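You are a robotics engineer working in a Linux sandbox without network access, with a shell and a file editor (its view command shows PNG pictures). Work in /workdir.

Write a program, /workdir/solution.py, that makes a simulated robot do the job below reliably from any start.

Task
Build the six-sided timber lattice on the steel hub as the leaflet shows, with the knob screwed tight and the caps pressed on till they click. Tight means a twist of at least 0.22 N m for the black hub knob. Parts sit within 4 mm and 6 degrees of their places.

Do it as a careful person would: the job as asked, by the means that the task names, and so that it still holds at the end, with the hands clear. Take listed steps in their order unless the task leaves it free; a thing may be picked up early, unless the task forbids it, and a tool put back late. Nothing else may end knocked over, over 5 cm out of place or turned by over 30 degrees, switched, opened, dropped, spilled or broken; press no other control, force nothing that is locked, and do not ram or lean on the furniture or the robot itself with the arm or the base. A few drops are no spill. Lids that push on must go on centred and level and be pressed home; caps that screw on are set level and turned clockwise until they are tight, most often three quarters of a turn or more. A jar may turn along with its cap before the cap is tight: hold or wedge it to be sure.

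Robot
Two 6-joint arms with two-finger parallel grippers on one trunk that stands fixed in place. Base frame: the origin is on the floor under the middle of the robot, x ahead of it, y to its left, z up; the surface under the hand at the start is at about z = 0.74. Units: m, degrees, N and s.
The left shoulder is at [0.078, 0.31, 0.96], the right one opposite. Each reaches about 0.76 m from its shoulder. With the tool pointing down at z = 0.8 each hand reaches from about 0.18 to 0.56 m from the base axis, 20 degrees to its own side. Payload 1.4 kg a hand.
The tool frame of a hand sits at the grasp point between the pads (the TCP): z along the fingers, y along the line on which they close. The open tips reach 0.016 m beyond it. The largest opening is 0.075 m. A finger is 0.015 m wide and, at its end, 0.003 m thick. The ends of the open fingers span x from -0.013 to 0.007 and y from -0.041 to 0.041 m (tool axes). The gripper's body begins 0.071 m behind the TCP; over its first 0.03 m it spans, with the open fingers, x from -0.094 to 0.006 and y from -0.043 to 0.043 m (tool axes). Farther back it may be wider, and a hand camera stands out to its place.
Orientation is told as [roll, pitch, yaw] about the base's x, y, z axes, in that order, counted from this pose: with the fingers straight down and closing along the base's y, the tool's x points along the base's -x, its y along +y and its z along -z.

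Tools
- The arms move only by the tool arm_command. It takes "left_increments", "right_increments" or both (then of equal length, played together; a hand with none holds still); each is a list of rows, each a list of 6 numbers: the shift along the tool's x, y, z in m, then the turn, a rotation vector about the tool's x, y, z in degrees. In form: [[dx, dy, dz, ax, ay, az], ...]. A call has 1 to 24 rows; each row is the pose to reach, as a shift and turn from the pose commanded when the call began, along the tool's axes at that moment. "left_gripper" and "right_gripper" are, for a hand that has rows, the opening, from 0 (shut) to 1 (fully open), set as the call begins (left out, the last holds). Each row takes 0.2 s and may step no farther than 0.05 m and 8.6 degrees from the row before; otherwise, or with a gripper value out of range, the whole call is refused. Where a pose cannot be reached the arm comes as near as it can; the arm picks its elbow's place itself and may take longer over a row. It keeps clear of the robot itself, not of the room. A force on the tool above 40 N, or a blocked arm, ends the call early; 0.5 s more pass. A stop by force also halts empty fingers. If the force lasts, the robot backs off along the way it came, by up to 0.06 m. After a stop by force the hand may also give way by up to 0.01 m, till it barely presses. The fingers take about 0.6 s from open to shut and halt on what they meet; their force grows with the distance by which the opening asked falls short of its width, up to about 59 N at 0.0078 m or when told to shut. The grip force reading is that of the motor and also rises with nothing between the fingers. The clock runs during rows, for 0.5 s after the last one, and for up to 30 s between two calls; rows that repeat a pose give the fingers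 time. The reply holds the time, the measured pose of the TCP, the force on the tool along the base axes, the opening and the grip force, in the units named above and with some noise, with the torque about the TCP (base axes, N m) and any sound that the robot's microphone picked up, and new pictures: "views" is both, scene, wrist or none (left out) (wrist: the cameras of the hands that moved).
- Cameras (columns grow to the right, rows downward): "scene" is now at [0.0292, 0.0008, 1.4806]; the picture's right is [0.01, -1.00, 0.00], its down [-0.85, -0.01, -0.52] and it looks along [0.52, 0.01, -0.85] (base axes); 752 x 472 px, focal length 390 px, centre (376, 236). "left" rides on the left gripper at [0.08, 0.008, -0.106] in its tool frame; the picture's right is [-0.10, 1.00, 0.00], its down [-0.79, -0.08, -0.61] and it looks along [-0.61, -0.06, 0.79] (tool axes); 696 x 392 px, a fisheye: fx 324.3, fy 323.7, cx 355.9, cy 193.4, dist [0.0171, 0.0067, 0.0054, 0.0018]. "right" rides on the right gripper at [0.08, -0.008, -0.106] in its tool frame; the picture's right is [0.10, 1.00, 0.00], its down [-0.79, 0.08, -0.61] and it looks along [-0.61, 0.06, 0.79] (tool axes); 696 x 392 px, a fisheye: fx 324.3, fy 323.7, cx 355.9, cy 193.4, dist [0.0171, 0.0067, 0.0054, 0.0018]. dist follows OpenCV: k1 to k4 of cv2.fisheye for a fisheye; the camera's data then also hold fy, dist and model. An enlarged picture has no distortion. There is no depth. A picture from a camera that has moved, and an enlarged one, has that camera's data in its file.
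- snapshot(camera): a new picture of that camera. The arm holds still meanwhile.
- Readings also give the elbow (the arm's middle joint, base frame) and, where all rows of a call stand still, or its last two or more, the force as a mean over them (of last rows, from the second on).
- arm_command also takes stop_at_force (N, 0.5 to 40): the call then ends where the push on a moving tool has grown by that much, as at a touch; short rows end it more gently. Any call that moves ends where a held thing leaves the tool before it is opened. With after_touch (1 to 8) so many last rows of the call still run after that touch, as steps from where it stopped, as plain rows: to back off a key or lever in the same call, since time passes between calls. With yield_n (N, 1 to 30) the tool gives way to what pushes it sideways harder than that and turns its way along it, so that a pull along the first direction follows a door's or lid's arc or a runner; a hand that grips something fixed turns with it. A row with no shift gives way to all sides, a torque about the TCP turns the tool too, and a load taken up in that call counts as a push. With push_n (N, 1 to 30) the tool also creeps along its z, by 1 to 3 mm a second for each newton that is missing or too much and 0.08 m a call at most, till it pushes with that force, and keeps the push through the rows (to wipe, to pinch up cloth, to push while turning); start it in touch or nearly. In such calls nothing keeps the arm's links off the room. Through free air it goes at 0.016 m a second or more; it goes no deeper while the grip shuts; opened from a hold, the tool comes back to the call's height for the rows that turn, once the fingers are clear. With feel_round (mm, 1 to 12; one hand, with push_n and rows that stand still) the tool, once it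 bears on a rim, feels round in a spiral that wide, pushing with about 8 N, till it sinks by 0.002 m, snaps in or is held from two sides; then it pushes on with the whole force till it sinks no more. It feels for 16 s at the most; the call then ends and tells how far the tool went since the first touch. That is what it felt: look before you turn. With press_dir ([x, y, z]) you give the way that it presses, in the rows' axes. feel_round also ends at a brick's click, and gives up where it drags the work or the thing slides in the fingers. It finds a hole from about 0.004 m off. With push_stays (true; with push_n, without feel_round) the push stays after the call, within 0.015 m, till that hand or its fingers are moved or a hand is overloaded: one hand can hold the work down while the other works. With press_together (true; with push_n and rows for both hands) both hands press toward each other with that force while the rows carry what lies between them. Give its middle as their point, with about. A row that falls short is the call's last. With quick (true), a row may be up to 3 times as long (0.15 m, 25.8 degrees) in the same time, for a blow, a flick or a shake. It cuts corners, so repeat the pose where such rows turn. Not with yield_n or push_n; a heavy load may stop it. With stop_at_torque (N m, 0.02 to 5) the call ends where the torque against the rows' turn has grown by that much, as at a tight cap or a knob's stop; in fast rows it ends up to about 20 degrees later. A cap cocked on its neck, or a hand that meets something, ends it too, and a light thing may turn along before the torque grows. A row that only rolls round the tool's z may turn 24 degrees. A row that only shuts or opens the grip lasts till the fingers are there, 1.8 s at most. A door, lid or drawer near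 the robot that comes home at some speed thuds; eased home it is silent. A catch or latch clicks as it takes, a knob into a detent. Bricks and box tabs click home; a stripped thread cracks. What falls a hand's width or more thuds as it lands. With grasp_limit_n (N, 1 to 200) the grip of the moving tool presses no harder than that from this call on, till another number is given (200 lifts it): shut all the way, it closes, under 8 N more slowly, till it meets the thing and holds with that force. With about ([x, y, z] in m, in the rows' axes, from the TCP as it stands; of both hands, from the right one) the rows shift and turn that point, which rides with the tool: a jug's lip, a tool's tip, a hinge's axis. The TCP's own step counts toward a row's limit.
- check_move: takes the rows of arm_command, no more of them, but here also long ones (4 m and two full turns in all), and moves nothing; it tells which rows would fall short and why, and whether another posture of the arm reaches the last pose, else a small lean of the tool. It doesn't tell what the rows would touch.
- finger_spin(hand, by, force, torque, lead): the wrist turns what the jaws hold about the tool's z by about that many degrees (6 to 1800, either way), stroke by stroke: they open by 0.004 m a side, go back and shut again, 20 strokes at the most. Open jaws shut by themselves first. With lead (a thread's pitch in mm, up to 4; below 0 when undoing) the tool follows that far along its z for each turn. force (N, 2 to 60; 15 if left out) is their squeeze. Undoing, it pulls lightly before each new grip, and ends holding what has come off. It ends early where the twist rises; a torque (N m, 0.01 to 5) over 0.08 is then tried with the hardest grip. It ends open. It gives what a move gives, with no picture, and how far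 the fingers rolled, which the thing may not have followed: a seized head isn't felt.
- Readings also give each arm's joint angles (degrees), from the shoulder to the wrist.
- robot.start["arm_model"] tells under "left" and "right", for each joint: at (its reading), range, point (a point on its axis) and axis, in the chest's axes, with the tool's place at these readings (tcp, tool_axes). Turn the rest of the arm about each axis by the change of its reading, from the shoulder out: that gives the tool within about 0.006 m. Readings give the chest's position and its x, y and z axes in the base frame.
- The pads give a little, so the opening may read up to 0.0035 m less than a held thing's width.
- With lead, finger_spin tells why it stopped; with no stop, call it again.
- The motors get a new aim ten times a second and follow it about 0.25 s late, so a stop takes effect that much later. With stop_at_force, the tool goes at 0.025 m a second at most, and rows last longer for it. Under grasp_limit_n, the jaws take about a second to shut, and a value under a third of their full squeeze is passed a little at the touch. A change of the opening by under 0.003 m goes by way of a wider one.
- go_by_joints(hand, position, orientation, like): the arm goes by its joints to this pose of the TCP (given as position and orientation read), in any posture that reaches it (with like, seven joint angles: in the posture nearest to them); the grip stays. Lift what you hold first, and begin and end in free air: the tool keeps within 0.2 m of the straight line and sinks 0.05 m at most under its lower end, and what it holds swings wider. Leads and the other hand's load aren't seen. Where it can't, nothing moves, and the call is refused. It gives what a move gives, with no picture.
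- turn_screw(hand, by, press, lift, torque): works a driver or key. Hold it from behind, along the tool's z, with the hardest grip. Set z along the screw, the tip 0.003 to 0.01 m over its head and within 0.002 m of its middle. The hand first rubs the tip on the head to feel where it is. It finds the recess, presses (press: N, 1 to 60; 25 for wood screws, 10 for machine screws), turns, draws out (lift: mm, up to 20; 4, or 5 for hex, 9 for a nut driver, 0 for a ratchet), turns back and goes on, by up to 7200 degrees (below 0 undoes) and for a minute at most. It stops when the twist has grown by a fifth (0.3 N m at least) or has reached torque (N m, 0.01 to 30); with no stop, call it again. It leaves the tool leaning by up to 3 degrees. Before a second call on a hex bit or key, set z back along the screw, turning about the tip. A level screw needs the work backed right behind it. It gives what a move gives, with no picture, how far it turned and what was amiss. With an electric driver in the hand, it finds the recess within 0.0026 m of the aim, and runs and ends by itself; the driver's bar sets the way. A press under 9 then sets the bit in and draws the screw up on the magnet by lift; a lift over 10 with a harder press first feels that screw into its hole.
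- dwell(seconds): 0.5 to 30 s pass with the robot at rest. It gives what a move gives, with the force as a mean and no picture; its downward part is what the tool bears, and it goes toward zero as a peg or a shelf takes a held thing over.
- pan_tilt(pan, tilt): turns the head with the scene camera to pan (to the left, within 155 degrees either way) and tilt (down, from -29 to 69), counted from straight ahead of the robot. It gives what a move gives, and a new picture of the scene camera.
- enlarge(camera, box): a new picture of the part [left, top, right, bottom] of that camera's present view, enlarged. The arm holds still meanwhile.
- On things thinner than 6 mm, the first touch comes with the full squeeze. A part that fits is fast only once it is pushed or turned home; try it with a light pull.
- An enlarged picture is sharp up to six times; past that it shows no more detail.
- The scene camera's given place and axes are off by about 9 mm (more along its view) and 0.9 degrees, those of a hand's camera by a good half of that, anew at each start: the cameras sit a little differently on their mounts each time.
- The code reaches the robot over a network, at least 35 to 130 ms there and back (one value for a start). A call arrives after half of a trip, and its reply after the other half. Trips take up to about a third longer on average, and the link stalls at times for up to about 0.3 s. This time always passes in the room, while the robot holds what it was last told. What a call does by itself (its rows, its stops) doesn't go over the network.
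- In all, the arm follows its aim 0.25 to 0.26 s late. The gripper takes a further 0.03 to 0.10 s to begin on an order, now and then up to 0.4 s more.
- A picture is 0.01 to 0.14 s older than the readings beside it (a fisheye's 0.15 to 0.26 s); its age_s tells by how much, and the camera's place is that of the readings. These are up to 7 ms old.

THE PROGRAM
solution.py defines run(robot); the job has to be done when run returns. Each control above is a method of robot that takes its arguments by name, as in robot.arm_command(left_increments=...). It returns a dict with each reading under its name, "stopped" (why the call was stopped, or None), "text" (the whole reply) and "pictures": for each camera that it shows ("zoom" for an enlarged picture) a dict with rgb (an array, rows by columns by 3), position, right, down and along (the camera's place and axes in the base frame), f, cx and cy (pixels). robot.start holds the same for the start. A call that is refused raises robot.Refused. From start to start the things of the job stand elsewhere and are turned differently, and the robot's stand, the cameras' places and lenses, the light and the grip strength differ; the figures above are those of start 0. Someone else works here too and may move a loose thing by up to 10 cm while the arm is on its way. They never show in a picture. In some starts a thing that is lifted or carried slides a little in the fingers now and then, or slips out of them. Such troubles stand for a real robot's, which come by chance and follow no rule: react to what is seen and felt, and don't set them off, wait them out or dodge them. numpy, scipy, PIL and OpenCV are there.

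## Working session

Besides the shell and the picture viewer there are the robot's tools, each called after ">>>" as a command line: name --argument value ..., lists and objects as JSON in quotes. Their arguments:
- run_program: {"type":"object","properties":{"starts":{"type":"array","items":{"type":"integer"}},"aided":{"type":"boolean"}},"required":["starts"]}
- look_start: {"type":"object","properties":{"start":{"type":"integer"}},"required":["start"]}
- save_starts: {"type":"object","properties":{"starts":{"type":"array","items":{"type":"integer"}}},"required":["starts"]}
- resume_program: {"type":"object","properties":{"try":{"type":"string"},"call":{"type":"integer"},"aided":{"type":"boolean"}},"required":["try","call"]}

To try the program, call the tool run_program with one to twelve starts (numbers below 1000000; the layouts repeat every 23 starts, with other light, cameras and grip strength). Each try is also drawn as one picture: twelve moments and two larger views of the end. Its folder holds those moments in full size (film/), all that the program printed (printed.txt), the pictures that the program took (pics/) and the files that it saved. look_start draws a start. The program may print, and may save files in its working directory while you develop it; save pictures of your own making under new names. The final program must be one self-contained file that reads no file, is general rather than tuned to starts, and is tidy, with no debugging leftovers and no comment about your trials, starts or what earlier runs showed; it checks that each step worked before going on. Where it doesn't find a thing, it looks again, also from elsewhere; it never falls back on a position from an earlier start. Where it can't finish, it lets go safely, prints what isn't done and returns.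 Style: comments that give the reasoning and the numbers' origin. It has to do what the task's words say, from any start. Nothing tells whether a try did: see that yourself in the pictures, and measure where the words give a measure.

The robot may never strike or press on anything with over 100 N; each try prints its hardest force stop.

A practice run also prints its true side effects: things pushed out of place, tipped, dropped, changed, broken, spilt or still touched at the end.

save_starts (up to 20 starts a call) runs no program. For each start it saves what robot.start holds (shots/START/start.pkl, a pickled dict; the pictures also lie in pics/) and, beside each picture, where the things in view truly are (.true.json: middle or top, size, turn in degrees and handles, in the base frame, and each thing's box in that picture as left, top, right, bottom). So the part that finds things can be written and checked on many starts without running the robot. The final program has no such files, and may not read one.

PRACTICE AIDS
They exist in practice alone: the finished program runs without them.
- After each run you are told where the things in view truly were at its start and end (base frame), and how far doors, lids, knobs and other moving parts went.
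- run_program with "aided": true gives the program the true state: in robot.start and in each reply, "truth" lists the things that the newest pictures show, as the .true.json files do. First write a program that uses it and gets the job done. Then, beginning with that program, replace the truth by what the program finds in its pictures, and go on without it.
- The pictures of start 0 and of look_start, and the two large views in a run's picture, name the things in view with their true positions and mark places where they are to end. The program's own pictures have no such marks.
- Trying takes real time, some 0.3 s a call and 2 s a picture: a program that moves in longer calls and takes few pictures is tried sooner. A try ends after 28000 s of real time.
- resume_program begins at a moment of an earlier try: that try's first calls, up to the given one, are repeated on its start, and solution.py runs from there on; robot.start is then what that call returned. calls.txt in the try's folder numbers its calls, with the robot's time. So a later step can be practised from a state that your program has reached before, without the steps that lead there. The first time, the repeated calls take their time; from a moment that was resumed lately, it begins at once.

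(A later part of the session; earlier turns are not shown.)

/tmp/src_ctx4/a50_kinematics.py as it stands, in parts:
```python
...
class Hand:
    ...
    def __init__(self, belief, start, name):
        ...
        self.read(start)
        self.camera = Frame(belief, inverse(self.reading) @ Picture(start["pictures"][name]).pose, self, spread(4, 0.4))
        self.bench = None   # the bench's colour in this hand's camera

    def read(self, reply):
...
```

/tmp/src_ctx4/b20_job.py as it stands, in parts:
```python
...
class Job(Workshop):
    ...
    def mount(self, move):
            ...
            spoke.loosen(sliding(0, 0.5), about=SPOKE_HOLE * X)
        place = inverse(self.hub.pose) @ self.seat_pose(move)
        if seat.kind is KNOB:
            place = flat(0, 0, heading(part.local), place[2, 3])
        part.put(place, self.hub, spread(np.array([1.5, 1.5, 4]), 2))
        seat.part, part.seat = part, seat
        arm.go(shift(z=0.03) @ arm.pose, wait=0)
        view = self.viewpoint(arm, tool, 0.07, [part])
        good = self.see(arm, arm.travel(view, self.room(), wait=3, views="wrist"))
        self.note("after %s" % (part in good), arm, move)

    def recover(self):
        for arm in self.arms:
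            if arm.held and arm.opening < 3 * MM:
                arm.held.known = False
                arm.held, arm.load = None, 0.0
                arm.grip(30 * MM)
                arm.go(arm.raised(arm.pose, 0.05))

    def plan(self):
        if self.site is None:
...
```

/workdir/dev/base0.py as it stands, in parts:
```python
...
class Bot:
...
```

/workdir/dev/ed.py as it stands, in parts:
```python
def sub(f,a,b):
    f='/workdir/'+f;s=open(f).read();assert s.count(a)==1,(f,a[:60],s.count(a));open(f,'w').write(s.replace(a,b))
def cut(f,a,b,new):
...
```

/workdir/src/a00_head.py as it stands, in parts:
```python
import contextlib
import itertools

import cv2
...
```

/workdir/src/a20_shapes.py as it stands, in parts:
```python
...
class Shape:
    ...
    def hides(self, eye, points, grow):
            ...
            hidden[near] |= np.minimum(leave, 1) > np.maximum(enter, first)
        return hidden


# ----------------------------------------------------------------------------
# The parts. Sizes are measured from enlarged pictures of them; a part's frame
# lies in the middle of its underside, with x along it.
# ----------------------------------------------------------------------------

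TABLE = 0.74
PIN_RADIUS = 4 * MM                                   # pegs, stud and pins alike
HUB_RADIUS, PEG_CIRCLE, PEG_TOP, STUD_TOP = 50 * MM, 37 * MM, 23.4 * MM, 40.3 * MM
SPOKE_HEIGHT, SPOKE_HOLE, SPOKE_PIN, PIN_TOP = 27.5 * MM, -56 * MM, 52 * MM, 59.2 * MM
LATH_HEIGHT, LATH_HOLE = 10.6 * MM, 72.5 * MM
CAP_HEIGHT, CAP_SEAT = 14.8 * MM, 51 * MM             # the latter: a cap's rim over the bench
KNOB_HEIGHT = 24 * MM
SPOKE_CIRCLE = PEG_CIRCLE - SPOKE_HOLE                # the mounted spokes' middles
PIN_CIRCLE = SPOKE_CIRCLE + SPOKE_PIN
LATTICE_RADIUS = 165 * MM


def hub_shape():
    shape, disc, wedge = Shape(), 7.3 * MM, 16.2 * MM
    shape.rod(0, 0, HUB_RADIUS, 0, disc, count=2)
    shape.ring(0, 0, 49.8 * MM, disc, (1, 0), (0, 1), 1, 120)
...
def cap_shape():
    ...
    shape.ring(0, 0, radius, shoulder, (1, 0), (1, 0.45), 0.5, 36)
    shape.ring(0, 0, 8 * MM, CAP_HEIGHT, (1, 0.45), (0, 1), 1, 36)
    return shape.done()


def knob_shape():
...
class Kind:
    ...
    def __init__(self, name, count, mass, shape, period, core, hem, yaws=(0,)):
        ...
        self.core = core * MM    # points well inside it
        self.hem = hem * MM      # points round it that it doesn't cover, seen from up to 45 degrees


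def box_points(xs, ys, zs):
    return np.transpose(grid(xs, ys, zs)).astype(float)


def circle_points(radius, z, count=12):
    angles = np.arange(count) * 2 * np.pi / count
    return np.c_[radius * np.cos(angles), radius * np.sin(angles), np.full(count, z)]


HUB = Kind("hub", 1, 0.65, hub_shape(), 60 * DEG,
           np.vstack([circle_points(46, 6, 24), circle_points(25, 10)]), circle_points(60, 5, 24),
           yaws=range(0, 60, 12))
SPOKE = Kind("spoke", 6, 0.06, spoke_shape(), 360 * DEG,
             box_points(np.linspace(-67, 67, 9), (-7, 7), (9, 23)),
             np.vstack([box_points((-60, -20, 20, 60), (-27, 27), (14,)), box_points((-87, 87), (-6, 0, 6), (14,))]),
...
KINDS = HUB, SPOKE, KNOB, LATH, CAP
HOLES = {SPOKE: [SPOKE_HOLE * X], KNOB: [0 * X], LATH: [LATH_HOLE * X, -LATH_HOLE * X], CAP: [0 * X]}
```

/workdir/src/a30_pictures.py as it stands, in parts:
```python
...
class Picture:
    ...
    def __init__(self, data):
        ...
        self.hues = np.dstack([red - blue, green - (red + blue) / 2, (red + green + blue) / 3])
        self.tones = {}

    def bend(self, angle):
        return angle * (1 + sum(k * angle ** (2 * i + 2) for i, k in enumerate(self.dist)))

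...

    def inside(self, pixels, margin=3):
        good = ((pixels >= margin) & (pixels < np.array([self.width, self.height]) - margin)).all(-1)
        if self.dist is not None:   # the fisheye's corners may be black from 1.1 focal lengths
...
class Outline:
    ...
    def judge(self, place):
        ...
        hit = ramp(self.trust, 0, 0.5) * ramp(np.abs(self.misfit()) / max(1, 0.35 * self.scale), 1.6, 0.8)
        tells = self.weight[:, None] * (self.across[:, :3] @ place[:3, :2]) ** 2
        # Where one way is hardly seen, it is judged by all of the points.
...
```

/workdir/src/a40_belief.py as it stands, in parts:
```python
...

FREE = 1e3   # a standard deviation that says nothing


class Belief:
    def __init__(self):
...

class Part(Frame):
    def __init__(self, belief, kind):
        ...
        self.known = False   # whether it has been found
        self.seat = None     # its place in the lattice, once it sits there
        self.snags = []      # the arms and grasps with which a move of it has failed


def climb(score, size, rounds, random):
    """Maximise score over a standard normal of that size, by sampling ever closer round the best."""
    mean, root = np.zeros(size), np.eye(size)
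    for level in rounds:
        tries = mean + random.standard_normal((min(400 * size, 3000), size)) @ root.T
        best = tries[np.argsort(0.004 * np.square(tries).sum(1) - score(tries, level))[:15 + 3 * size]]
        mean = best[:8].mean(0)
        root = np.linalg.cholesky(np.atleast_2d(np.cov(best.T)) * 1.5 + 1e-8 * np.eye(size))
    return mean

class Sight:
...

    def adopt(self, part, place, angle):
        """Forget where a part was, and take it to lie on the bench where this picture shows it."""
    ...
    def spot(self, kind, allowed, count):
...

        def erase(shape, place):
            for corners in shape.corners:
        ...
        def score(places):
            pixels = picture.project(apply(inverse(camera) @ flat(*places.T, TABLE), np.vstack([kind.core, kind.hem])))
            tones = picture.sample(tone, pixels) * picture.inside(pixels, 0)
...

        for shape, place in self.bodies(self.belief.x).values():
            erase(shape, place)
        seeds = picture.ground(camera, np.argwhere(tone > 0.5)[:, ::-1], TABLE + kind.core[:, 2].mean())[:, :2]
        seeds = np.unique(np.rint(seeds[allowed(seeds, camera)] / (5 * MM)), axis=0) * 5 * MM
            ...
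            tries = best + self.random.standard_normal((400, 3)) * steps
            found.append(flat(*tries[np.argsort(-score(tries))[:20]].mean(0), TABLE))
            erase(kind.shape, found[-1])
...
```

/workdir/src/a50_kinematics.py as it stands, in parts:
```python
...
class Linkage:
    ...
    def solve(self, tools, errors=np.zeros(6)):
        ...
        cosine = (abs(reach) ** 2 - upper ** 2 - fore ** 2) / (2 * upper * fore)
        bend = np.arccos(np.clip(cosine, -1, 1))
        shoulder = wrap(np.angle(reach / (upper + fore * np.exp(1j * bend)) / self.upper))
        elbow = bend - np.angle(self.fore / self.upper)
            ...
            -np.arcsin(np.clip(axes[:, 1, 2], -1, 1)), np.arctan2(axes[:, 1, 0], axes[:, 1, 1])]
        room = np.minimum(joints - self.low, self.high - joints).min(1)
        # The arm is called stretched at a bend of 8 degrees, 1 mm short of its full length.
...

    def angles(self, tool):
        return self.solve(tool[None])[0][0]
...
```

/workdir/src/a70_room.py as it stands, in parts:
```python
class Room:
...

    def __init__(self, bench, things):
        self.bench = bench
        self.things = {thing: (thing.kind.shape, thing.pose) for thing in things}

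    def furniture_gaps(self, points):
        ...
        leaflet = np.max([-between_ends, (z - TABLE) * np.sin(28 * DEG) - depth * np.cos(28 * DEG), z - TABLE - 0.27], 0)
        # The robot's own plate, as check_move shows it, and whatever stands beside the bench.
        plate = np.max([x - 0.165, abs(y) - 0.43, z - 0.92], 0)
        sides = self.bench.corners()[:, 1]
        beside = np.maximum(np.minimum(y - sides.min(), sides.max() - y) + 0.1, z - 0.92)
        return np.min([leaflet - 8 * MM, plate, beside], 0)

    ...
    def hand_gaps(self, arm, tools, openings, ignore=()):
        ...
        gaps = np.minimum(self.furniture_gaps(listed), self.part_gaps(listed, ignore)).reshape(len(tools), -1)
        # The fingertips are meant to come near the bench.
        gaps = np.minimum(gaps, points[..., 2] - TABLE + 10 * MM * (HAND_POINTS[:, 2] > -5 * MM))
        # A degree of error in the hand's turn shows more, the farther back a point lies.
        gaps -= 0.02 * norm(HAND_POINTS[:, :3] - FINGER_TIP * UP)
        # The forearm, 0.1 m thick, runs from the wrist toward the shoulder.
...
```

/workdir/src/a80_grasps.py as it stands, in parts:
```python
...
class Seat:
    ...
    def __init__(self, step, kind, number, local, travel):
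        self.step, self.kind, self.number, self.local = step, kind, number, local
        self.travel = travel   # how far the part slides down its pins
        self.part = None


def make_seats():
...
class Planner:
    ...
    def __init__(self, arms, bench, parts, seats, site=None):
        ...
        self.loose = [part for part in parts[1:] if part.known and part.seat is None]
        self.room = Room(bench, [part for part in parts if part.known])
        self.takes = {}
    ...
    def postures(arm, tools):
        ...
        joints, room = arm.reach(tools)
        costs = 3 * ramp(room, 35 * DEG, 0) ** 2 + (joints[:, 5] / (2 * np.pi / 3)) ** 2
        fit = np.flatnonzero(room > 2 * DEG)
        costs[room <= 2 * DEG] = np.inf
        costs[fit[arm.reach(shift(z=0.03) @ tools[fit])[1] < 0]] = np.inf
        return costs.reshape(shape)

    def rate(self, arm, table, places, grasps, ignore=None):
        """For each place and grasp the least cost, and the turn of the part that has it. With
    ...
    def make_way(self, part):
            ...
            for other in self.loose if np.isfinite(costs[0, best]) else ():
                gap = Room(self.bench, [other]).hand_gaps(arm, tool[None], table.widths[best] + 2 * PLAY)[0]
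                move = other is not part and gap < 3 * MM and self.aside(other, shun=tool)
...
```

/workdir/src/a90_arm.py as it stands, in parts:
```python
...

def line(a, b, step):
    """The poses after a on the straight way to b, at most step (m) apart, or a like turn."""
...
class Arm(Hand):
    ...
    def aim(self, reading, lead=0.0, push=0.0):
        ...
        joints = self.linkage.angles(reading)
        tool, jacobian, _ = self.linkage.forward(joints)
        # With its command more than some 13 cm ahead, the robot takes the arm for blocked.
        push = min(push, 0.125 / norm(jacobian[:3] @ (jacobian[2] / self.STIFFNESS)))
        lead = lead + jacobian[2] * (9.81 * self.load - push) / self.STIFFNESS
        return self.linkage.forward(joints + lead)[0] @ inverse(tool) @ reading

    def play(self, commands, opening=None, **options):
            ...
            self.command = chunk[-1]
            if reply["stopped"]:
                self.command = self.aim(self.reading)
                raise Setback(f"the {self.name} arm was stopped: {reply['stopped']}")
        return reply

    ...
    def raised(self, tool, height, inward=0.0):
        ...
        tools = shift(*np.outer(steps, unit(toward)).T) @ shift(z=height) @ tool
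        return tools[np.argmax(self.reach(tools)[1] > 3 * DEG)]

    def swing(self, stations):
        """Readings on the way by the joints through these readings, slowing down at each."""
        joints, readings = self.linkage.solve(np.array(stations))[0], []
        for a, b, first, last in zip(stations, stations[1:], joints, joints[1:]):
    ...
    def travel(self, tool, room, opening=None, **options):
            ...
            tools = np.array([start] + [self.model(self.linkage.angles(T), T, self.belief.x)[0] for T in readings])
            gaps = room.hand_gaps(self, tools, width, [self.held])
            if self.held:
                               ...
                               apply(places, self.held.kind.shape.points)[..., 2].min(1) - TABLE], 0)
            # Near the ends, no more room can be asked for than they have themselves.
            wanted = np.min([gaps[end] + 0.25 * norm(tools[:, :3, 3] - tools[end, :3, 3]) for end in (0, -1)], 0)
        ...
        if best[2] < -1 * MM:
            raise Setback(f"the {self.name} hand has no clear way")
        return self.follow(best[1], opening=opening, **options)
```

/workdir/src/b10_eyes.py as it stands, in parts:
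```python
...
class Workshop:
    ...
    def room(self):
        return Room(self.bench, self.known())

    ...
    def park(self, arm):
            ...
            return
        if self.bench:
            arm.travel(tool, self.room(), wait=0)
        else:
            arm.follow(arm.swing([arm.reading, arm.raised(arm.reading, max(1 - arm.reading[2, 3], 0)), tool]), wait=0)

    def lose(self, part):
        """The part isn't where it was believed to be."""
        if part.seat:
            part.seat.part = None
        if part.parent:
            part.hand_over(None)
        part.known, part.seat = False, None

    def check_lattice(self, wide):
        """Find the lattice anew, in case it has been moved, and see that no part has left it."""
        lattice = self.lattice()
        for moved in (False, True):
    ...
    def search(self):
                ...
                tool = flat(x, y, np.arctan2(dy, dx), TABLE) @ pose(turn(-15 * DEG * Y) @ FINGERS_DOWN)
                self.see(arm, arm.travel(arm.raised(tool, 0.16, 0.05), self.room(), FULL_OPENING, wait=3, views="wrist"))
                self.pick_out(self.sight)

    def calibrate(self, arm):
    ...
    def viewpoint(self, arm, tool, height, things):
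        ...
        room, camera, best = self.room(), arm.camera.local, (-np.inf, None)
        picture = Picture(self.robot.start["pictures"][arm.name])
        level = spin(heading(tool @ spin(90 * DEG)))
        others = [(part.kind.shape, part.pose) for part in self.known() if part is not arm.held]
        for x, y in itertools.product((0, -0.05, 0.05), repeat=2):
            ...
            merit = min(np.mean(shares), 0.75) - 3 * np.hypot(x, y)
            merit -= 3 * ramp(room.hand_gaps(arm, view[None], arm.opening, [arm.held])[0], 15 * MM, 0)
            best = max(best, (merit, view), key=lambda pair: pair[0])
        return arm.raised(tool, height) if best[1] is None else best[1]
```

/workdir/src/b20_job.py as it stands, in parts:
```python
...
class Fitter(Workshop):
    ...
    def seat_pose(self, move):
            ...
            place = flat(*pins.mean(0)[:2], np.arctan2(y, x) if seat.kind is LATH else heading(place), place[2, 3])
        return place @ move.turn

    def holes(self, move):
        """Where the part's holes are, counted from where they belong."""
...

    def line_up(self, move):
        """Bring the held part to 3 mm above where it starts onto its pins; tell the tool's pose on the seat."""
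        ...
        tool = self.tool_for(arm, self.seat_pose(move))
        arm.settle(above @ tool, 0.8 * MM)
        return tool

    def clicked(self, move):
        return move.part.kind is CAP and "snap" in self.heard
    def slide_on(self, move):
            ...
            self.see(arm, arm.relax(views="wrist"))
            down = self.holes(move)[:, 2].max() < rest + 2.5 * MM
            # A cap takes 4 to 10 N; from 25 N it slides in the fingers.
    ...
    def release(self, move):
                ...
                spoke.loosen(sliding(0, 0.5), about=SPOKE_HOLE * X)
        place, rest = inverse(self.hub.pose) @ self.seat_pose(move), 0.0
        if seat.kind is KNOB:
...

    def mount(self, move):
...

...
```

```bash
cd /workdir; cp -r src /tmp/src_ctx6; cat > /tmp/e1.py <<'E'
from ed import *
# --- belief
sub('src/a40_belief.py','''FREE = 1e3   # a standard deviation that says nothing


''','')
# --- judge
sub('src/a30_pictures.py','''tells = self.weight[:, None] * (self.across[:, :3] @ place[:3, :2]) ** 2''',
 '''tells = self.weight[:, None] * unit(self.across[:, :3] @ place[:3, :3])[:, :2] ** 2''')
sub('src/a30_pictures.py','''        self.tones = {}

    def bend''','''        self.tones = {}
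        self.margin = 3   # pixels along the border that aren't used

    def bend''')
sub('src/a30_pictures.py','''    def inside(self, pixels, margin=3):
        good =''','''    def inside(self, pixels, margin=None):
        margin = self.margin if margin is None else margin
        good =''')
# --- kinematics
sub('src/a50_kinematics.py','''        bend = np.arccos(np.clip(cosine, -1, 1))
        shoulder''','''        # Near the full stretch the joints race and the robot's own solver may give up, so the arm
        # is called stretched at a bend of 18 degrees, 6 mm short of it, and never sent below 14.
        bend = np.arccos(np.clip(cosine, -1, 1))
        slack = np.where(cosine > 1, 1 - cosine, bend) - max(self.signs[2] * errors[2], 0) - 18 * DEG
        bend = np.maximum(bend, 14 * DEG)
        shoulder''')
cut('src/a50_kinematics.py','''        room = np.minimum(joints - self.low''','''    def angles''','''        return joints, np.minimum(np.minimum(joints - self.low, self.high - joints).min(1), slack)

    def within(self, joints):
        """These joint angles, kept off the limits by the 1.5 degrees that a command may be off."""
        return np.clip(joints, self.low + 1.5 * DEG, self.high - 1.5 * DEG)

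''')
# --- room
f='src/a70_room.py'
sub(f,'''    def __init__(self, bench, things):
        self.bench = bench
''','''    def __init__(self, bench, arms, things):
        self.bench, self.feet = bench, [arm.linkage.base[:2] for arm in arms]
''')
sub(f,'''        # The robot's own plate, as check_move shows it, and whatever stands beside the bench.
        plate = np.max([x - 0.165, abs(y) - 0.43, z - 0.92], 0)
''','''        # The robot's own plate and the arms' feet, as check_move shows them, and whatever stands beside the bench.
        plate = np.max([x - 0.165, abs(y) - 0.44, z - 0.87], 0)
        feet = [np.maximum(norm(points[:, :2] - foot) - 0.06, z - 1.04) for foot in self.feet]
''')
sub(f,'[leaflet - 8 * MM, plate, beside]','[leaflet - 8 * MM, plate, beside, *feet]')
s=open('/workdir/'+f).read().rstrip('\n')+'''

    def gaps(self, arm, tools, opening):
        """The least gap round the hand and what it holds, for each of these poses."""
        gaps = self.hand_gaps(arm, tools, opening, [arm.held])
        if not arm.held:
            return gaps
        places, kind = tools @ arm.held.local, arm.held.kind
        return np.min([gaps, self.load_gaps(kind, places, [arm.held]), apply(places, kind.shape.points)[..., 2].min(1) - TABLE], 0)
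'''
open('/workdir/'+f,'w').write(s)
f='src/a80_grasps.py'
sub(f,'self.room = Room(bench, [part','self.room = Room(bench, arms, [part')
sub(f,'Room(self.bench, [other])','Room(self.bench, self.arms, [other])')
cut(f,'''        costs = 3 * ramp(room, 35''','''        return costs.reshape(shape)''','''        fit = np.flatnonzero(room > 2 * DEG)
        costs = np.full(len(tools), np.inf)
        least = np.minimum(room[fit], arm.reach(shift(z=0.03) @ tools[fit])[1])
        costs[fit] = (3 * ramp(room[fit], 35 * DEG, 0) ** 2 + (joints[fit, 5] / (2 * np.pi / 3)) ** 2
                      + np.where(least < 0, np.inf, 6 * ramp(least, 10 * DEG, 0)))
''')
sub(f,'''        self.travel = travel   # how far the part slides down its pins
''','''        self.travel = travel   # how far the part slides down its pins
        # One that misses them stays up by that much, and pictures tell heights to some 2 mm.
        self.tolerance = np.clip(travel / 4, 2.5 * MM, 5 * MM)
''')
# --- arm
f='src/a90_arm.py'
sub(f,'''def line(a, b, step):''','''class Unreachable(Setback):
    """The arm can't go that way."""


def line(a, b, step):''')
sub(f,'''        tool, jacobian, _ = self.linkage.forward(joints)
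        # With''','''        jacobian = self.linkage.forward(joints)[1]
        # With''')
sub(f,'''self.linkage.forward(joints + lead)[0] @ inverse(tool) @ reading''','''self.linkage.forward(self.linkage.within(joints + lead))[0]''')
sub(f,'''            if reply["stopped"]:
                self.command = self.aim(self.reading)
                raise Setback(f"the {self.name} arm was stopped: {reply['stopped']}")
''','''            if reply["stopped"] or "out of reach" in reply["text"]:
                self.command = self.aim(self.reading)
                if reply["stopped"]:
                    raise Setback(f"the {self.name} arm was stopped: {reply['stopped']}")
                raise Unreachable(f"the {self.name} arm fell short")
''')
sub(f,'''        return tools[np.argmax(self.reach(tools)[1] > 3 * DEG)]''','''        room = self.reach(tools)[1] / DEG
        # A degree of room, up to 10, is worth a centimetre; the first three are a must.
        return tools[np.argmax(np.minimum(room, 10) + 10 * np.minimum(room, 3) - 100 * steps)]''')
sub(f,'''joints, readings = self.linkage.solve(np.array(stations))[0], []''','''joints, readings = self.linkage.within(self.linkage.solve(np.array(stations))[0]), []''')
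cut(f,'''            gaps = room.hand_gaps(self, tools, width''','''            # Near the ends''','''            gaps = room.gaps(self, tools, width)
''')
sub(f,'''raise Setback(f"the {self.name} hand has no clear way")''','''raise Unreachable(f"the {self.name} hand has no clear way")''')
# --- workshop
f='src/b10_eyes.py'
sub(f,'Room(self.bench, self.known())','Room(self.bench, self.arms, self.known())')
cut(f,'''        if self.bench:
            arm.travel(tool''','''    def lose''','''        try:
            if self.bench:
                arm.travel(tool, self.room(), wait=0)
            else:
                arm.follow(arm.swing([arm.reading, arm.raised(arm.reading, max(1 - arm.reading[2, 3], 0)), tool]), wait=0)
        except Unreachable:
            # The robot finds a way by itself, but that may sag by 5 cm, so it has to begin high up.
            with contextlib.suppress(Unreachable):
                arm.go(arm.raised(arm.pose, max(TABLE + 0.2 - arm.pose[2, 3], 0)), step=20 * MM)
            joints = np.zeros(7)
            joints[arm.linkage.used] = arm.linkage.angles(tool) / DEG
            self.call("go_by_joints", hand=arm.name, position=tool[:3, 3].tolist(), orientation=[0, 0, arm.side * 60],
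                      like=joints.tolist())
            arm.command = arm.aim(arm.reading)

''')
sub(f,'''                self.see(arm, arm.travel(arm.raised(tool, 0.16, 0.05), self.room(), FULL_OPENING, wait=3, views="wrist"))
                self.pick_out(self.sight)
''','''                with contextlib.suppress(Unreachable):
                    self.see(arm, arm.travel(arm.raised(tool, 0.16, 0.05), self.room(), FULL_OPENING, wait=3, views="wrist"))
                    self.pick_out(self.sight)
''')
sub(f,'''        picture = Picture(self.robot.start["pictures"][arm.name])
''','''        picture = Picture(self.robot.start["pictures"][arm.name])
        picture.margin = 30   # the camera may point some 5 degrees off
''')
sub(f,'''            merit -= 3 * ramp(room.hand_gaps(arm, view[None], arm.opening, [arm.held])[0], 15 * MM, 0)
''','''            merit -= 200 * max(15 * MM - room.gaps(arm, view[None], arm.opening)[0], 0)
''')
# --- fitter
f='src/b20_job.py'
sub(f,'about = arm.joints[5] - arm.reach((start @ move.grasp)[None])[0][0, 5]','about = arm.reach((start @ move.grasp)[None])[0][0, 5] - arm.joints[5]')
E
PYTHONPATH=$PYTHONPATH:dev python3 /tmp/e1.py; cat dev/t_body.py | head -50; cat dev/t_far.py; cat dev/t_plan.py
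```

```text
from st import *
import re,collections
D=[]
for s in range(12):
    f=f'../runs/008_start{s}/probe.pkl'
    if not os.path.exists(f): continue
    st=start(s);L={h:Linkage(st,h) for h in('left','right')}
    for h,Ts,text in pickle.load(open(f,'rb')):
        m=re.search(r'\(row (\d+): ([^;]*);',text)
        k=int(m[1])-1 if m else len(Ts);why=m[2] if m else 'ok'
        j,room=L[h].solve(np.array(Ts))
        D.append((s,h,k,why,Ts,j,room,L[h]))
print(len(D),collections.Counter(d[3] for d in D))
print(D[0][7].base,D[-1][7].base,D[0][7].wrist)
rows=[]
for s,h,k,why,Ts,j,room,l in D:
    if 'body' in why and k>0:
        T=Ts[k];P=apply(T,HAND_POINTS[:,:3]+np.outer(HAND_POINTS[:,3]*.03,Y))
        plate=np.max([P[:,0]-.165,abs(P[:,1])-.43,P[:,2]-.92],0).min()
        rows.append((plate*1e3,h[0],np.round(T[:3,3]*1e3).astype(int),np.round(j[k]/DEG).astype(int),int(room[k]/DEG)))
rows.sort(key=lambda r:r[0])
print(len(rows),np.percentile([r[0] for r in rows],[0,10,25,50,75,90,100]))
for r in rows[-25:]: print('%.0f'%r[0],*r[1:])
from scipy.optimize import differential_evolution
S=[]
for s,h,k,why,Ts,j,room,l in D:
    sg=1 if h=='left' else -1
    for i,lab in ((k-1,0),(k,1)):
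        if i<0 or i>=len(Ts) or (lab and ('body' not in why or k==0)): continue
        P=apply(Ts[i],HAND_POINTS[:,:3]+np.outer(HAND_POINTS[:,3]*.03,Y))*(1,sg,1)
        pts=l.forward(j[i])[2]*(1,sg,1)
        S.append((lab,P,pts,l.base*(1,sg,1),j[i]))
lab=np.array([s[0] for s in S]);P=np.array([s[1] for s in S]);pts=np.array([s[2] for s in S]);base=np.array([s[3] for s in S])
print(base.mean(0),base.std(0),lab.mean(),len(lab))
def seg(P,a,b):
    d=(b-a)[:,None];t=np.clip(((P-a[:,None])*d).sum(2)/(d*d).sum(2),0,1);return norm(P-a[:,None]-t[...,None]*d)
up=seg(P,pts[:,1],pts[:,2]).min(1);rad=norm(P[...,:2]-base[:,None,:2])
def gaps(p):
    a,b,c,r,top,ru=p
    return np.c_[np.maximum(np.maximum(P[...,0]-a,abs(P[...,1])-b),P[...,2]-c).min(1),np.maximum(rad-r,P[...,2]-top).min(1),up-ru]
def loss(p):
    g=gaps(p).min(1);return np.minimum(np.maximum(np.where(lab,g,-g)+.002,0),.02).sum()
r=differential_evolution(loss,[(.08,.2),(.3,.5),(.8,1),(.02,.12),(.9,1.05),(.0,.1)],seed=0,maxiter=60,popsize=10,tol=1e-3);print(np.round(r.x*1e3),r.fun)
g=gaps(r.x);print('fail',np.percentile(g.min(1)[lab==1],[0,25,50,75,90,97,100])*1e3,np.bincount(g.argmin(1)[lab==1]));print('ok',np.percentile(g.min(1)[lab==0],[0,3,10,25,50])*1e3)
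from st import *
J=[]
for s in range(12):
    fs=sorted(int(f.split('_')[-1][:-4]) for f in glob.glob(f'../runs/022_start{s}/state_*.pkl'));job=load(f'../runs/022_start{s}/state_{fs[0]}.pkl')
    c=job.bench.corners();c=c[np.argsort(c[:,0])];J.append((job,c[:2].mean(0)))
bad=0;L=[]
for i,(job,f0) in enumerate(J):
    for k,(other,f1) in enumerate(J):
        out=[]
        for p in job.known():
            place=shift(*(f1-f0))@p.pose;d=min(norm(place[:2,3]-a.linkage.base[:2]) for a in job.arms)
            if d<.52: continue
            ok=False
            for tb in (GRASPS,RAKES):
                if p.kind in tb and not ok:
                    tools=(place@p.kind.turns[:,None]@tb[p.kind].tools).reshape(-1,4,4)
                    ok=any((a.reach(tools)[1]>3*DEG).any() for a in other.arms)
            if not ok: out.append((p.kind.name,int(d*1e3)))
        bad+=bool(out);L+=out
print(bad,'of 144')
for k in KINDS: print(k.name,sorted(d for n,d in L if n==k.name))
from lib import *
print({k.name:(len(g.tools),g.seating.sum()) for k,g in GRASPS.items()})
for s in map(int,sys.argv[1:]):
    t0=time.time();B,arms,parts,bench=offline_state(s);seats=make_seats();hub=parts[0]
    site=Planner(arms,bench,parts,seats).choose_site();log=[];t1=time.time()
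    for n in range(45):
        if all(q.part for q in seats): break
        pl=Planner(arms,bench,parts,seats,site);m=pl.next_move()
        if m is None:
            kind=[q for q in seats if not q.part][0].kind
            bad=[q for q in pl.loose if q.kind is kind] if pl.hub_in_place() else [hub]
            q=bad[0];a=min(arms,key=lambda a:norm(a.linkage.base[:2]-q.pose[:2,3]));d=q.pose[:2,3]-a.linkage.base[:2]
            log.append('!!%s r%.2f a%d n%s'%(q.kind.name,norm(d),wrap(heading(q.pose)-np.arctan2(d[1],d[0]))/DEG,[len(pl.taking(a,q)[0]) for a in arms]))
            if q is hub: break
            st=[x for x in seats if not x.part][0];st.part,q.seat=q,st;q.put(st.local,hub);continue
        tilt=np.arccos(np.clip(-m.grasp[2,2],-1,1))/DEG
        log.append('%s%s%s%d%s'%(m.part.kind.name[0],m.arm.name[0].upper(),'' if m.seat else '>' if m.width else '~',round(m.cost),'/%d'%round(tilt) if tilt>30 else ''))
        if m.seat: m.seat.part,m.part.seat=m.part,m.seat;m.part.put(m.seat.local@m.turn,hub)
        else: m.part.put(m.place@m.turn,None)
        if m.part is hub: site=hub.pose
    print(s,site[:2,3].round(2),round(heading(site)/DEG)%60,len(log),'t%.0f+%.0f'%(t1-t0,time.time()-t1),*log,flush=True)
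```

```bash
cd /workdir; cat > /tmp/e2.py <<'E'
from ed import *
f='src/b20_job.py'
sub(f,'''        return place @ move.turn

    def holes''','''        if seat.kind is SPOKE:   # as the knob comes tight, its flange swings the spokes by 1 to 2 degrees
            place = place @ shift(SPOKE_HOLE) @ spin(-0.9 * DEG) @ shift(-SPOKE_HOLE)
        return place @ move.turn

    def holes''')
sub(f,'''    def line_up(self, move):''','''    def sits(self, move, slack=0.0):
        """Whether the part is on its pins, as far down as it goes by itself."""
        off = self.holes(move)
        return norm(off[:, :2]).max() < 3.5 * MM and off[:, 2].max() < PROUD[move.part.kind] + move.seat.tolerance + slack

    def line_up(self, move):''')
sub(f,'''        arm.settle(above @ tool, 0.8 * MM)
''','''        arm.settle(above @ tool, 0.8 * MM)
        if norm(self.holes(move)[:, :2]).max() > 2.5 * MM:
            raise Setback(f"the {part.kind.name} can't be brought over its place")
''')
sub(f,'''down = self.holes(move)[:, 2].max() < rest + 2.5 * MM''','''down = self.sits(move)''')
cut(f,'''        place, rest = inverse(self.hub.pose) @ self.seat_pose(move), 0.0''','''    def mount''','''        place = inverse(self.hub.pose) @ self.seat_pose(move)
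        if seat.kind is KNOB:
            place = flat(0, 0, heading(part.local), part.local[2, 3])
        part.put(place, self.hub, spread(np.array([1.5, 1.5, 4]), 2))
        seat.part, part.seat = part, seat
        arm.go(shift(z=0.03) @ arm.pose, wait=0)
        for height in (0.07, 0.11):
            good = self.see(arm, arm.travel(self.viewpoint(arm, tool, height, [part]), self.room(), wait=3, views="wrist"))
            # A cap that has clicked is home, whatever the picture makes of its height.
            if part in good and (self.clicked(move) or self.sits(move, 1 * MM)):
                if seat.kind is not KNOB:
                    part.assume(place, spread(np.array([10, 10, 0.3]), np.array([0.3, 0.3, 10])))
                return
        if part in good or seat.kind is KNOB or self.sight.lacks(part):
            self.lose(part)
            part.known = part in good
            raise Setback(f"a {part.kind.name} doesn't sit on its pin")

''')
sub(f,'''        # Once the flange bears, the twist grows by 0.012 N m a degree; if it doesn't get there in
        # 30 degrees, the hub is turning along. A reading is off by 0.03 N m, so three count together.
        while angle < stroke and np.mean(twists[-3:]) < TIGHT and np.sum(np.array(twists) > 0.15) < 15:
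''','''
        def twist_now():   # a reading is off by 0.03 N m, so two count together, or one with a margin
            return max(np.mean(twists[-2:]), twists[-1] - 0.08)

        # Once the flange bears, the twist grows by 0.012 N m a degree or more; if it doesn't get
        # there in 30 degrees, the hub is turning along.
        while angle < stroke and twist_now() < TIGHT and np.sum(np.array(twists) > 0.15) < 15:
''')
sub(f,'''        return np.mean(twists[-3:])''','''        return twist_now()''')
E
PYTHONPATH=$PYTHONPATH:dev python3 /tmp/e2.py; for f in runs/02[12]_*/log.txt; do grep -n "left the tool" $f | while IFS=: read n rest; do echo "== $f"; awk -v n=$n 'NR<=n && /MOVE/{m=$0; b=""} NR<n&&NR>n-3{b=b"\n"substr($0,1,130)} NR==n{print substr(m,1,140) b; print substr($0,1,90)} NR>n && NR<n+14 && /RECOVER|identify|lose/{print substr($0,1,130)}' $f; done; done
```

```text
== runs/022_start10/log.txt
[108] MOVE  spoke 6 left seat 4 from [487.5 309.1 740.0] lean 0 tilt 0 at [-15.0   0.0  24.0] w 22 cost 0.5 t 283.6
[110]   see s96 s90 c71 c76 s99 s88 c72 c87 l81 | arm [-1.7 -0.2 -0.1] hub [0.0 0.0] 0.5s
[111]   see s91 s87 c83 c78 s97 s97 c82 c88 l88 | arm [ 0.8 -1.2 -0.2] hub [0.0 0.0] 0.5s
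[115]   > arm_command stopped in row 1 (left hand): the held thing left the tool; the comm
[115] RECOVER spoke held True op 0.2 at [487.6 310.5 768.6]
[116]   lose spoke 6 [487.9 310.5 768.7]
[122]   identify spoke True [484.7 310.8] [484.4 310.2 740.0   0.0   0.0  29.9]
== runs/022_start10/log.txt
[108] MOVE  spoke 6 left seat 4 from [487.5 309.1 740.0] lean 0 tilt 0 at [-15.0   0.0  24.0] w 22 cost 0.5 t 283.6
[111]   see s91 s87 c83 c78 s97 s97 c82 c88 l88 | arm [ 0.8 -1.2 -0.2] hub [0.0 0.0] 0.5s
[115]   > arm_command stopped in row 1 (left hand): the held thing left the tool; the commanded pose is now the measured one
[115] SETBACK the left arm was stopped: stopped in row 1 (left hand): the held thing left 
[115] RECOVER spoke held True op 0.2 at [487.6 310.5 768.6]
[116]   lose spoke 6 [487.9 310.5 768.7]
[122]   identify spoke True [484.7 310.8] [484.4 310.2 740.0   0.0   0.0  29.9]
== runs/022_start11/log.txt
[71] MOVE  spoke 5 left seat 4 from [432.1 222.3 740.0] lean 0 tilt 0 at [-15.0   0.0  24.0] w 22 cost 0.6 t 178.4
[75]   see h83 s91 s97 s68 s96 | arm [ 0.3 -1.4  0.3] hub [-0.4  0.5] 0.8s
[76]   see s93 s87 s82 s87 s89 | arm [0.3 0.2 0.0] hub [-0.0 -0.0] 0.7s
[80]   > arm_command stopped in row 1 (left hand): the held thing left the tool; the comma
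[80] RECOVER spoke held True op 0.0 at [433.9 221.4 771.0]
[81]   lose spoke 5 [433.8 221.4 771.1]
[88]   identify spoke True [432.2 224.0] [432.3 223.0 740.0  -0.0  -0.0 -91.2]
== runs/022_start11/log.txt
[71] MOVE  spoke 5 left seat 4 from [432.1 222.3 740.0] lean 0 tilt 0 at [-15.0   0.0  24.0] w 22 cost 0.6 t 178.4
[76]   see s93 s87 s82 s87 s89 | arm [0.3 0.2 0.0] hub [-0.0 -0.0] 0.7s
[80]   > arm_command stopped in row 1 (left hand): the held thing left the tool; the commanded pose is now the measured one
[80] SETBACK the left arm was stopped: stopped in row 1 (left hand): the held thing left t
[80] RECOVER spoke held True op 0.0 at [433.9 221.4 771.0]
[81]   lose spoke 5 [433.8 221.4 771.1]
[88]   identify spoke True [432.2 224.0] [432.3 223.0 740.0  -0.0  -0.0 -91.2]
== runs/022_start11/log.txt
[124] MOVE  spoke 2 left seat 1 from [365.8 358.8 740.0] lean 0 tilt 0 at [ 0.0  0.0 24.0] w 22 cost 0.8 t 309.6
[125]   see s78 c78 l86 s96 s99 c87 s94 c82 c69 | arm [ 0.1 -0.5  0.3] hub [0.0 0.0] 0.5s
[126]   see s83 c81 l90 s99 c84 s94 c73 | arm [-0.6 -0.2 -0.3] hub [ 0.0 -0.0] 0.5s
[130]   > arm_command stopped in row 16 (left hand): the held thing left the tool; the com
[130] RECOVER spoke held True op 0.0 at [347.1 267.7 788.2]
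[131]   lose spoke 2 [347.0 267.8 788.2]
[137]   identify spoke True [358.5 284.2] [ 356.2  282.6  740.0   -0.0   -0.0 -154.0]
== runs/022_start11/log.txt
[124] MOVE  spoke 2 left seat 1 from [365.8 358.8 740.0] lean 0 tilt 0 at [ 0.0  0.0 24.0] w 22 cost 0.8 t 309.6
[126]   see s83 c81 l90 s99 c84 s94 c73 | arm [-0.6 -0.2 -0.3] hub [ 0.0 -0.0] 0.5s
[130]   > arm_command stopped in row 16 (left hand): the held thing left the tool; the commanded pose is now the measured one
[130] SETBACK the left arm was stopped: stopped in row 16 (left hand): the held thing left
[130] RECOVER spoke held True op 0.0 at [347.1 267.7 788.2]
[131]   lose spoke 2 [347.0 267.8 788.2]
[137]   identify spoke True [358.5 284.2] [ 356.2  282.6  740.0   -0.0   -0.0 -154.0]
== runs/022_start2/log.txt
[804] MOVE  cap 15 right seat 2 from [223.3  21.2 797.9] lean 1 tilt 22 at [ 4.0 -1.1 19.8] w 19 cost 3.6 t 1843.9
[812]   > arm_command stops so far: 2
[813]   > arm_command stops so far: 2
[814]   > arm_command stops so far: 2 | stopped in row 12 (right hand): the held thing lef
[814] RECOVER cap held True op 0.0 at [ 274.8 -214.3  847.9]
[815]   lose cap 15 [ 274.8 -214.2  847.9]
[821]   lose cap 18 [ 404.8 -287.8  790.3]
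[822]   identify cap False [251.1   4.6]
[823]   identify cap False [ 377.7 -224.9]
== runs/022_start2/log.txt
[804] MOVE  cap 15 right seat 2 from [223.3  21.2 797.9] lean 1 tilt 22 at [ 4.0 -1.1 19.8] w 19 cost 3.6 t 1843.9
[813]   > arm_command stops so far: 2
[814]   > arm_command stops so far: 2 | stopped in row 12 (right hand): the held thing left the tool; the commanded pose is now th
[814] SETBACK the right arm was stopped: stopped in row 12 (right hand): the held thing le
[814] RECOVER cap held True op 0.0 at [ 274.8 -214.3  847.9]
[815]   lose cap 15 [ 274.8 -214.2  847.9]
[821]   lose cap 18 [ 404.8 -287.8  790.3]
[822]   identify cap False [251.1   4.6]
[823]   identify cap False [ 377.7 -224.9]
== runs/022_start5/log.txt
[300] MOVE  knob 7 left seat 0 from [369.4  81.8 774.6] lean 1 tilt 1 at [ 3.0 -0.0 24.0] w 41 cost 0.0 t 754.1
[315]   > arm_command left hand out of reach, approached as far as the arm can: row 3 (row 3: joint 6 at its end (1 is at the shou
[316]   > arm_command left hand out of reach, approached as far as the arm can: row 2 (row 2: joint 6 at its end (1 is at the shou
[317]   > arm_command stopped in row 15 (left hand): the held thing left the tool; the com
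[317] RECOVER knob held False op 56.0 at [369.6  82.0 773.4]
== runs/022_start5/log.txt
[300] MOVE  knob 7 left seat 0 from [369.4  81.8 774.6] lean 1 tilt 1 at [ 3.0 -0.0 24.0] w 41 cost 0.0 t 754.1
[316]   > arm_command left hand out of reach, approached as far as the arm can: row 2 (row 2: joint 6 at its end (1 is at the shou
[317]   > arm_command stopped in row 15 (left hand): the held thing left the tool; the commanded pose is now the measured one
[317] SETBACK the left arm was stopped: stopped in row 15 (left hand): the held thing left
[317] RECOVER knob held False op 56.0 at [369.6  82.0 773.4]
```

```bash
cd /workdir; for s in 0 1 2 3 4 5 6 7 8 9 10 11; do echo -n "$s: moves $(grep -c MOVE runs/022_start$s/log.txt) slides:"; grep "see .*held" runs/022_start$s/log.txt | python3 -c "
import sys,re
o=[]
for l in sys.stdin:
    v=[float(x) for x in re.search(r'held \[(.*?)\]',l)[1].split()]
    n=re.match(r'\[(\d+)\]',l)[1]
    k=re.search(r' ([A-Z])\d',l)
    if max(map(abs,v[:3]))>3 or max(map(abs,v[3:]))>5: o.append('%s%s%s'%(n,k[1] if k else '?',[round(x) for x in v]))
print(*o)
"; done
```

```text
0: moves 7 slides:
1: moves 29 slides:
2: moves 35 slides:
3: moves 15 slides:
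4: moves 22 slides:
5: moves 20 slides:190S[2, 3, -3, 1, -1, 3]
6: moves 18 slides:
7: moves 18 slides:
8: moves 19 slides:
9: moves 35 slides:
10: moves 33 slides:629L[0, 0, -5, -3, 0, 0]
11: moves 20 slides:109S[6, 0, 6, -1, -21, 0]
```

```bash
cd /workdir; cat > /tmp/e3.py <<'E'
from ed import *
sub('src/a00_head.py','import contextlib\n','import contextlib\nimport copy\n')
f='src/a20_shapes.py'
sub(f,'''        return hidden

''','''        return hidden


class Tipped:
    """A shape, told in the frame that is level when the thing lies on another side."""

    def __init__(self, shape, place):
        self.shape, self.place, self.back = shape, place, inverse(place)
        self.fine, self.radius = shape.fine, shape.radius
        self.corners = [apply(place, corners) for corners in shape.corners]
        self.points, self.middle = apply(place, shape.points), apply(place, shape.middle)

    def edges(self, eye):
        point, tangent, outward, weight, facing = self.shape.edges(apply(self.back, eye))
        return apply(self.place, point), tangent @ self.back[:3, :3], outward @ self.back[:3, :3], weight, facing

    def gap(self, points):
        return self.shape.gap(apply(self.back, points))

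    def hides(self, eye, points, grow):
        return self.shape.hides(apply(self.back, eye), apply(self.back, points), grow)

''')
sub(f,'''    shape.ring(0, 0, 8 * MM, CAP_HEIGHT, (1, 0.45), (0, 1), 1, 36)
''','''    shape.ring(0, 0, 8 * MM, CAP_HEIGHT, (1, 0.45), (0, 1), 1, 36)
    shape.toned = False
    shape.ring(0, 0, 4.5 * MM, 0, (0, -1), (0, -1), 1, 24)
''')
sub(f,'''seen from up to 45 degrees

''','''seen from up to 45 degrees
        # The ways in which it may lie after a fall count as kinds of their own.
        self.upright, self.lies, self.tipping = self, [self], np.eye(4)

    def resting(self, rotation):
        """The pose in which it touches a level plane, turned like that, with its middle over the origin."""
        x, y, _ = rotation @ self.core.mean(0)
        return pose(rotation, (-x, -y, -(np.vstack(self.shape.corners) @ rotation[2]).min()))

    def tipped(self, vector, period, yaws):
        place = self.resting(turn(vector * DEG))
        kind = Kind(self.name, 0, self.mass, Tipped(self.shape, place), period, apply(place, self.core) / MM, self.hem / MM, yaws)
        kind.upright, kind.tipping = self, place
        self.lies.append(kind)
        return kind

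''')
sub(f,'''HOLES = {''','''CAP_ON_SIDE, CAP_ON_TOP = CAP.tipped(90 * Y, 360 * DEG, range(0, 360, 30)), CAP.tipped(180 * Y, 0, (0,))
SPOKES_ON_SIDE = [SPOKE.tipped(angle * X, 360 * DEG, (0, 180)) for angle in (-90, 90)]
HOLES = {''')
f='src/a40_belief.py'
sub(f,'''class Part(Frame):''','''class Camera(Frame):
    def __init__(self, name, *frame):
        super().__init__(*frame)
        self.name = name
        self.hues = None   # the bench's colour, as this camera shows it


class Part(Frame):''')
sub(f,'''        self.seat = None     # its place''','''        self.strayed = False # whether it has been lost, and so may lie any way
        self.seat = None     # its place''')
sub(f,'''a move of it has failed

''','''a move of it has failed

    @property
    def perched(self):
        """Whether it lies on something else than the bench alone."""
        return self.pose[2, 3] > TABLE + 4 * MM or lean_of(self.pose) > 4 * DEG

    def lay_flat(self, sigma):
        x, y, _ = self.pose[:3, 3]
        self.put(flat(x, y, heading(self.pose), TABLE), None, sigma)

''')
cut(f,'''    def adopt(self''','''        def erase(shape''','''    def adopt(self, part, place, sigma, blur):
        """Forget where a part was, and take it to lie where this picture shows it, to within blur."""
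        part.put(place, None, sigma)
        belief = self.belief
        camera, camera_J = self.camera.locate(belief.x)
        J = np.linalg.solve(twist(shift(*place[:3, 3])), part.locate(belief.x)[1] - camera_J)[:3]
        ray = unit(place[:3, 3] - camera[:3, 3])
        belief.x, belief.P = belief.solve(J, (np.eye(3) - np.outer(ray, ray)) / blur ** 2, np.zeros(3), belief.x)

    def guesses(self, part, place):
        """The ways in which a part that was spotted there may lie: kind, and the arguments of adopt."""
        eye = self.camera.pose[:3, 3]
        for kind in part.kind.lies if part.strayed else [part.kind]:
            for way in kind.ways:
                angle = 0 if not kind.period else 12 if kind is CAP_ON_SIDE else 5
                if place[2, 3] == TABLE:   # colour alone places a thing to some 3 mm
                    yield kind, place @ way, sliding(100, angle), 3 * MM
                    continue
                for height in TABLE + np.array([8, 26, 44]) * MM:
                    slid = (eye - place[:3, 3]) * (height - place[2, 3]) / (eye[2] - place[2, 3])
                    yield kind, shift(*slid) @ place @ way, spread(np.array([100, 100, 9]), np.array([10, 10, angle])), 5 * MM

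    def borne(self, part, x):
        """Whether the part would rest on something in this state, rather than float or stick in it."""
        place = part.locate(x)[0]
        points, core = apply(place, part.kind.shape.points), apply(place, part.kind.core)
        gaps = [points[:, 2].min() - TABLE]
        for thing in self.things:
            to_thing = inverse(thing.locate(x)[0])
            gaps.append(thing.kind.shape.gap(apply(to_thing, points)).min())
            if np.mean(thing.kind.shape.gap(apply(to_thing, core)) < 0) > 0.3:
                return False
        return gaps[0] > -6 * MM and min(gaps) < 10 * MM

    def identify(self, part, place):
        """Fit a part that was spotted there, in each way that it may lie; tell if one fits."""
        belief, upright, fits = self.belief, part.kind, []
        before = belief.x, belief.P, part.anchor
        # A part that leans on another half fits as a flat one, so a flat one has to fit well.
        least = 0.7 if part.strayed and place[2, 3] == TABLE else self.GOOD
        for part.kind, *guess in list(self.guesses(part, place)):
            belief.x, belief.P = before[0].copy(), before[1].copy()
            self.adopt(part, *guess)
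            x, P, good = self.trial([part])
            if good and good[part].quality >= least and self.borne(part, x):
                fits.append((good[part].quality + good[part].detail, (x, P, part.anchor), part.kind))
        _, (belief.x, belief.P, part.anchor), part.kind = max(fits, key=lambda fit: fit[0], default=(0, before, upright))
        part.known = bool(fits)
        return part.known

    def spot(self, kind, allowed, count, height):
        """Up to count level places at that height where the kind's colour fills its shape and ends round it."""
        picture, camera = self.picture, self.camera.pose
        tone = picture.tone(kind, 0.5).copy()

''')
sub(f,'flat(*places.T, TABLE), np.vstack','flat(*places.T, height), np.vstack')
sub(f,'''        for shape, place in self.bodies(self.belief.x).values():
            erase(shape, place)
''','''        # Above the bench, a part may lie in front of the known ones, but not show against its own colour.
        for frame, (shape, place) in self.bodies(self.belief.x).items():
            if height == TABLE or frame in self.screens or frame.kind.name in (kind.name, HUB.name * (kind is KNOB)):
                erase(shape, place)
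''')
sub(f,'TABLE + kind.core[:, 2].mean())[:, :2]','height + kind.core[:, 2].mean())[:, :2]')
sub(f,'[:20]].mean(0), TABLE))','[:20]].mean(0), height))')
f='src/a50_kinematics.py'
sub(f,'''        self.camera = Frame(belief, inverse(self.reading) @ Picture(start["pictures"][name]).pose, self, spread(4, 0.4))
        self.bench = None   # the bench's colour in this hand's camera
''','''        self.camera = Camera(name, belief, inverse(self.reading) @ Picture(start["pictures"][name]).pose, self, spread(4, 0.4))
''')
f='src/a70_room.py'
sub(f,'''        # The fingertips are meant to come near the bench.
        gaps = np.minimum(gaps, points[..., 2] - TABLE + 10 * MM * (HAND_POINTS[:, 2] > -5 * MM))
''','''        # The fingertips are meant to come near the bench.
        heights = points[..., 2] - TABLE
        gaps = np.minimum(gaps, heights + 10 * MM * ((HAND_POINTS[:, 2] > -5 * MM) & (heights > 0)))
''')
E
PYTHONPATH=$PYTHONPATH:dev python3 /tmp/e3.py
```

```text
(no output)
```

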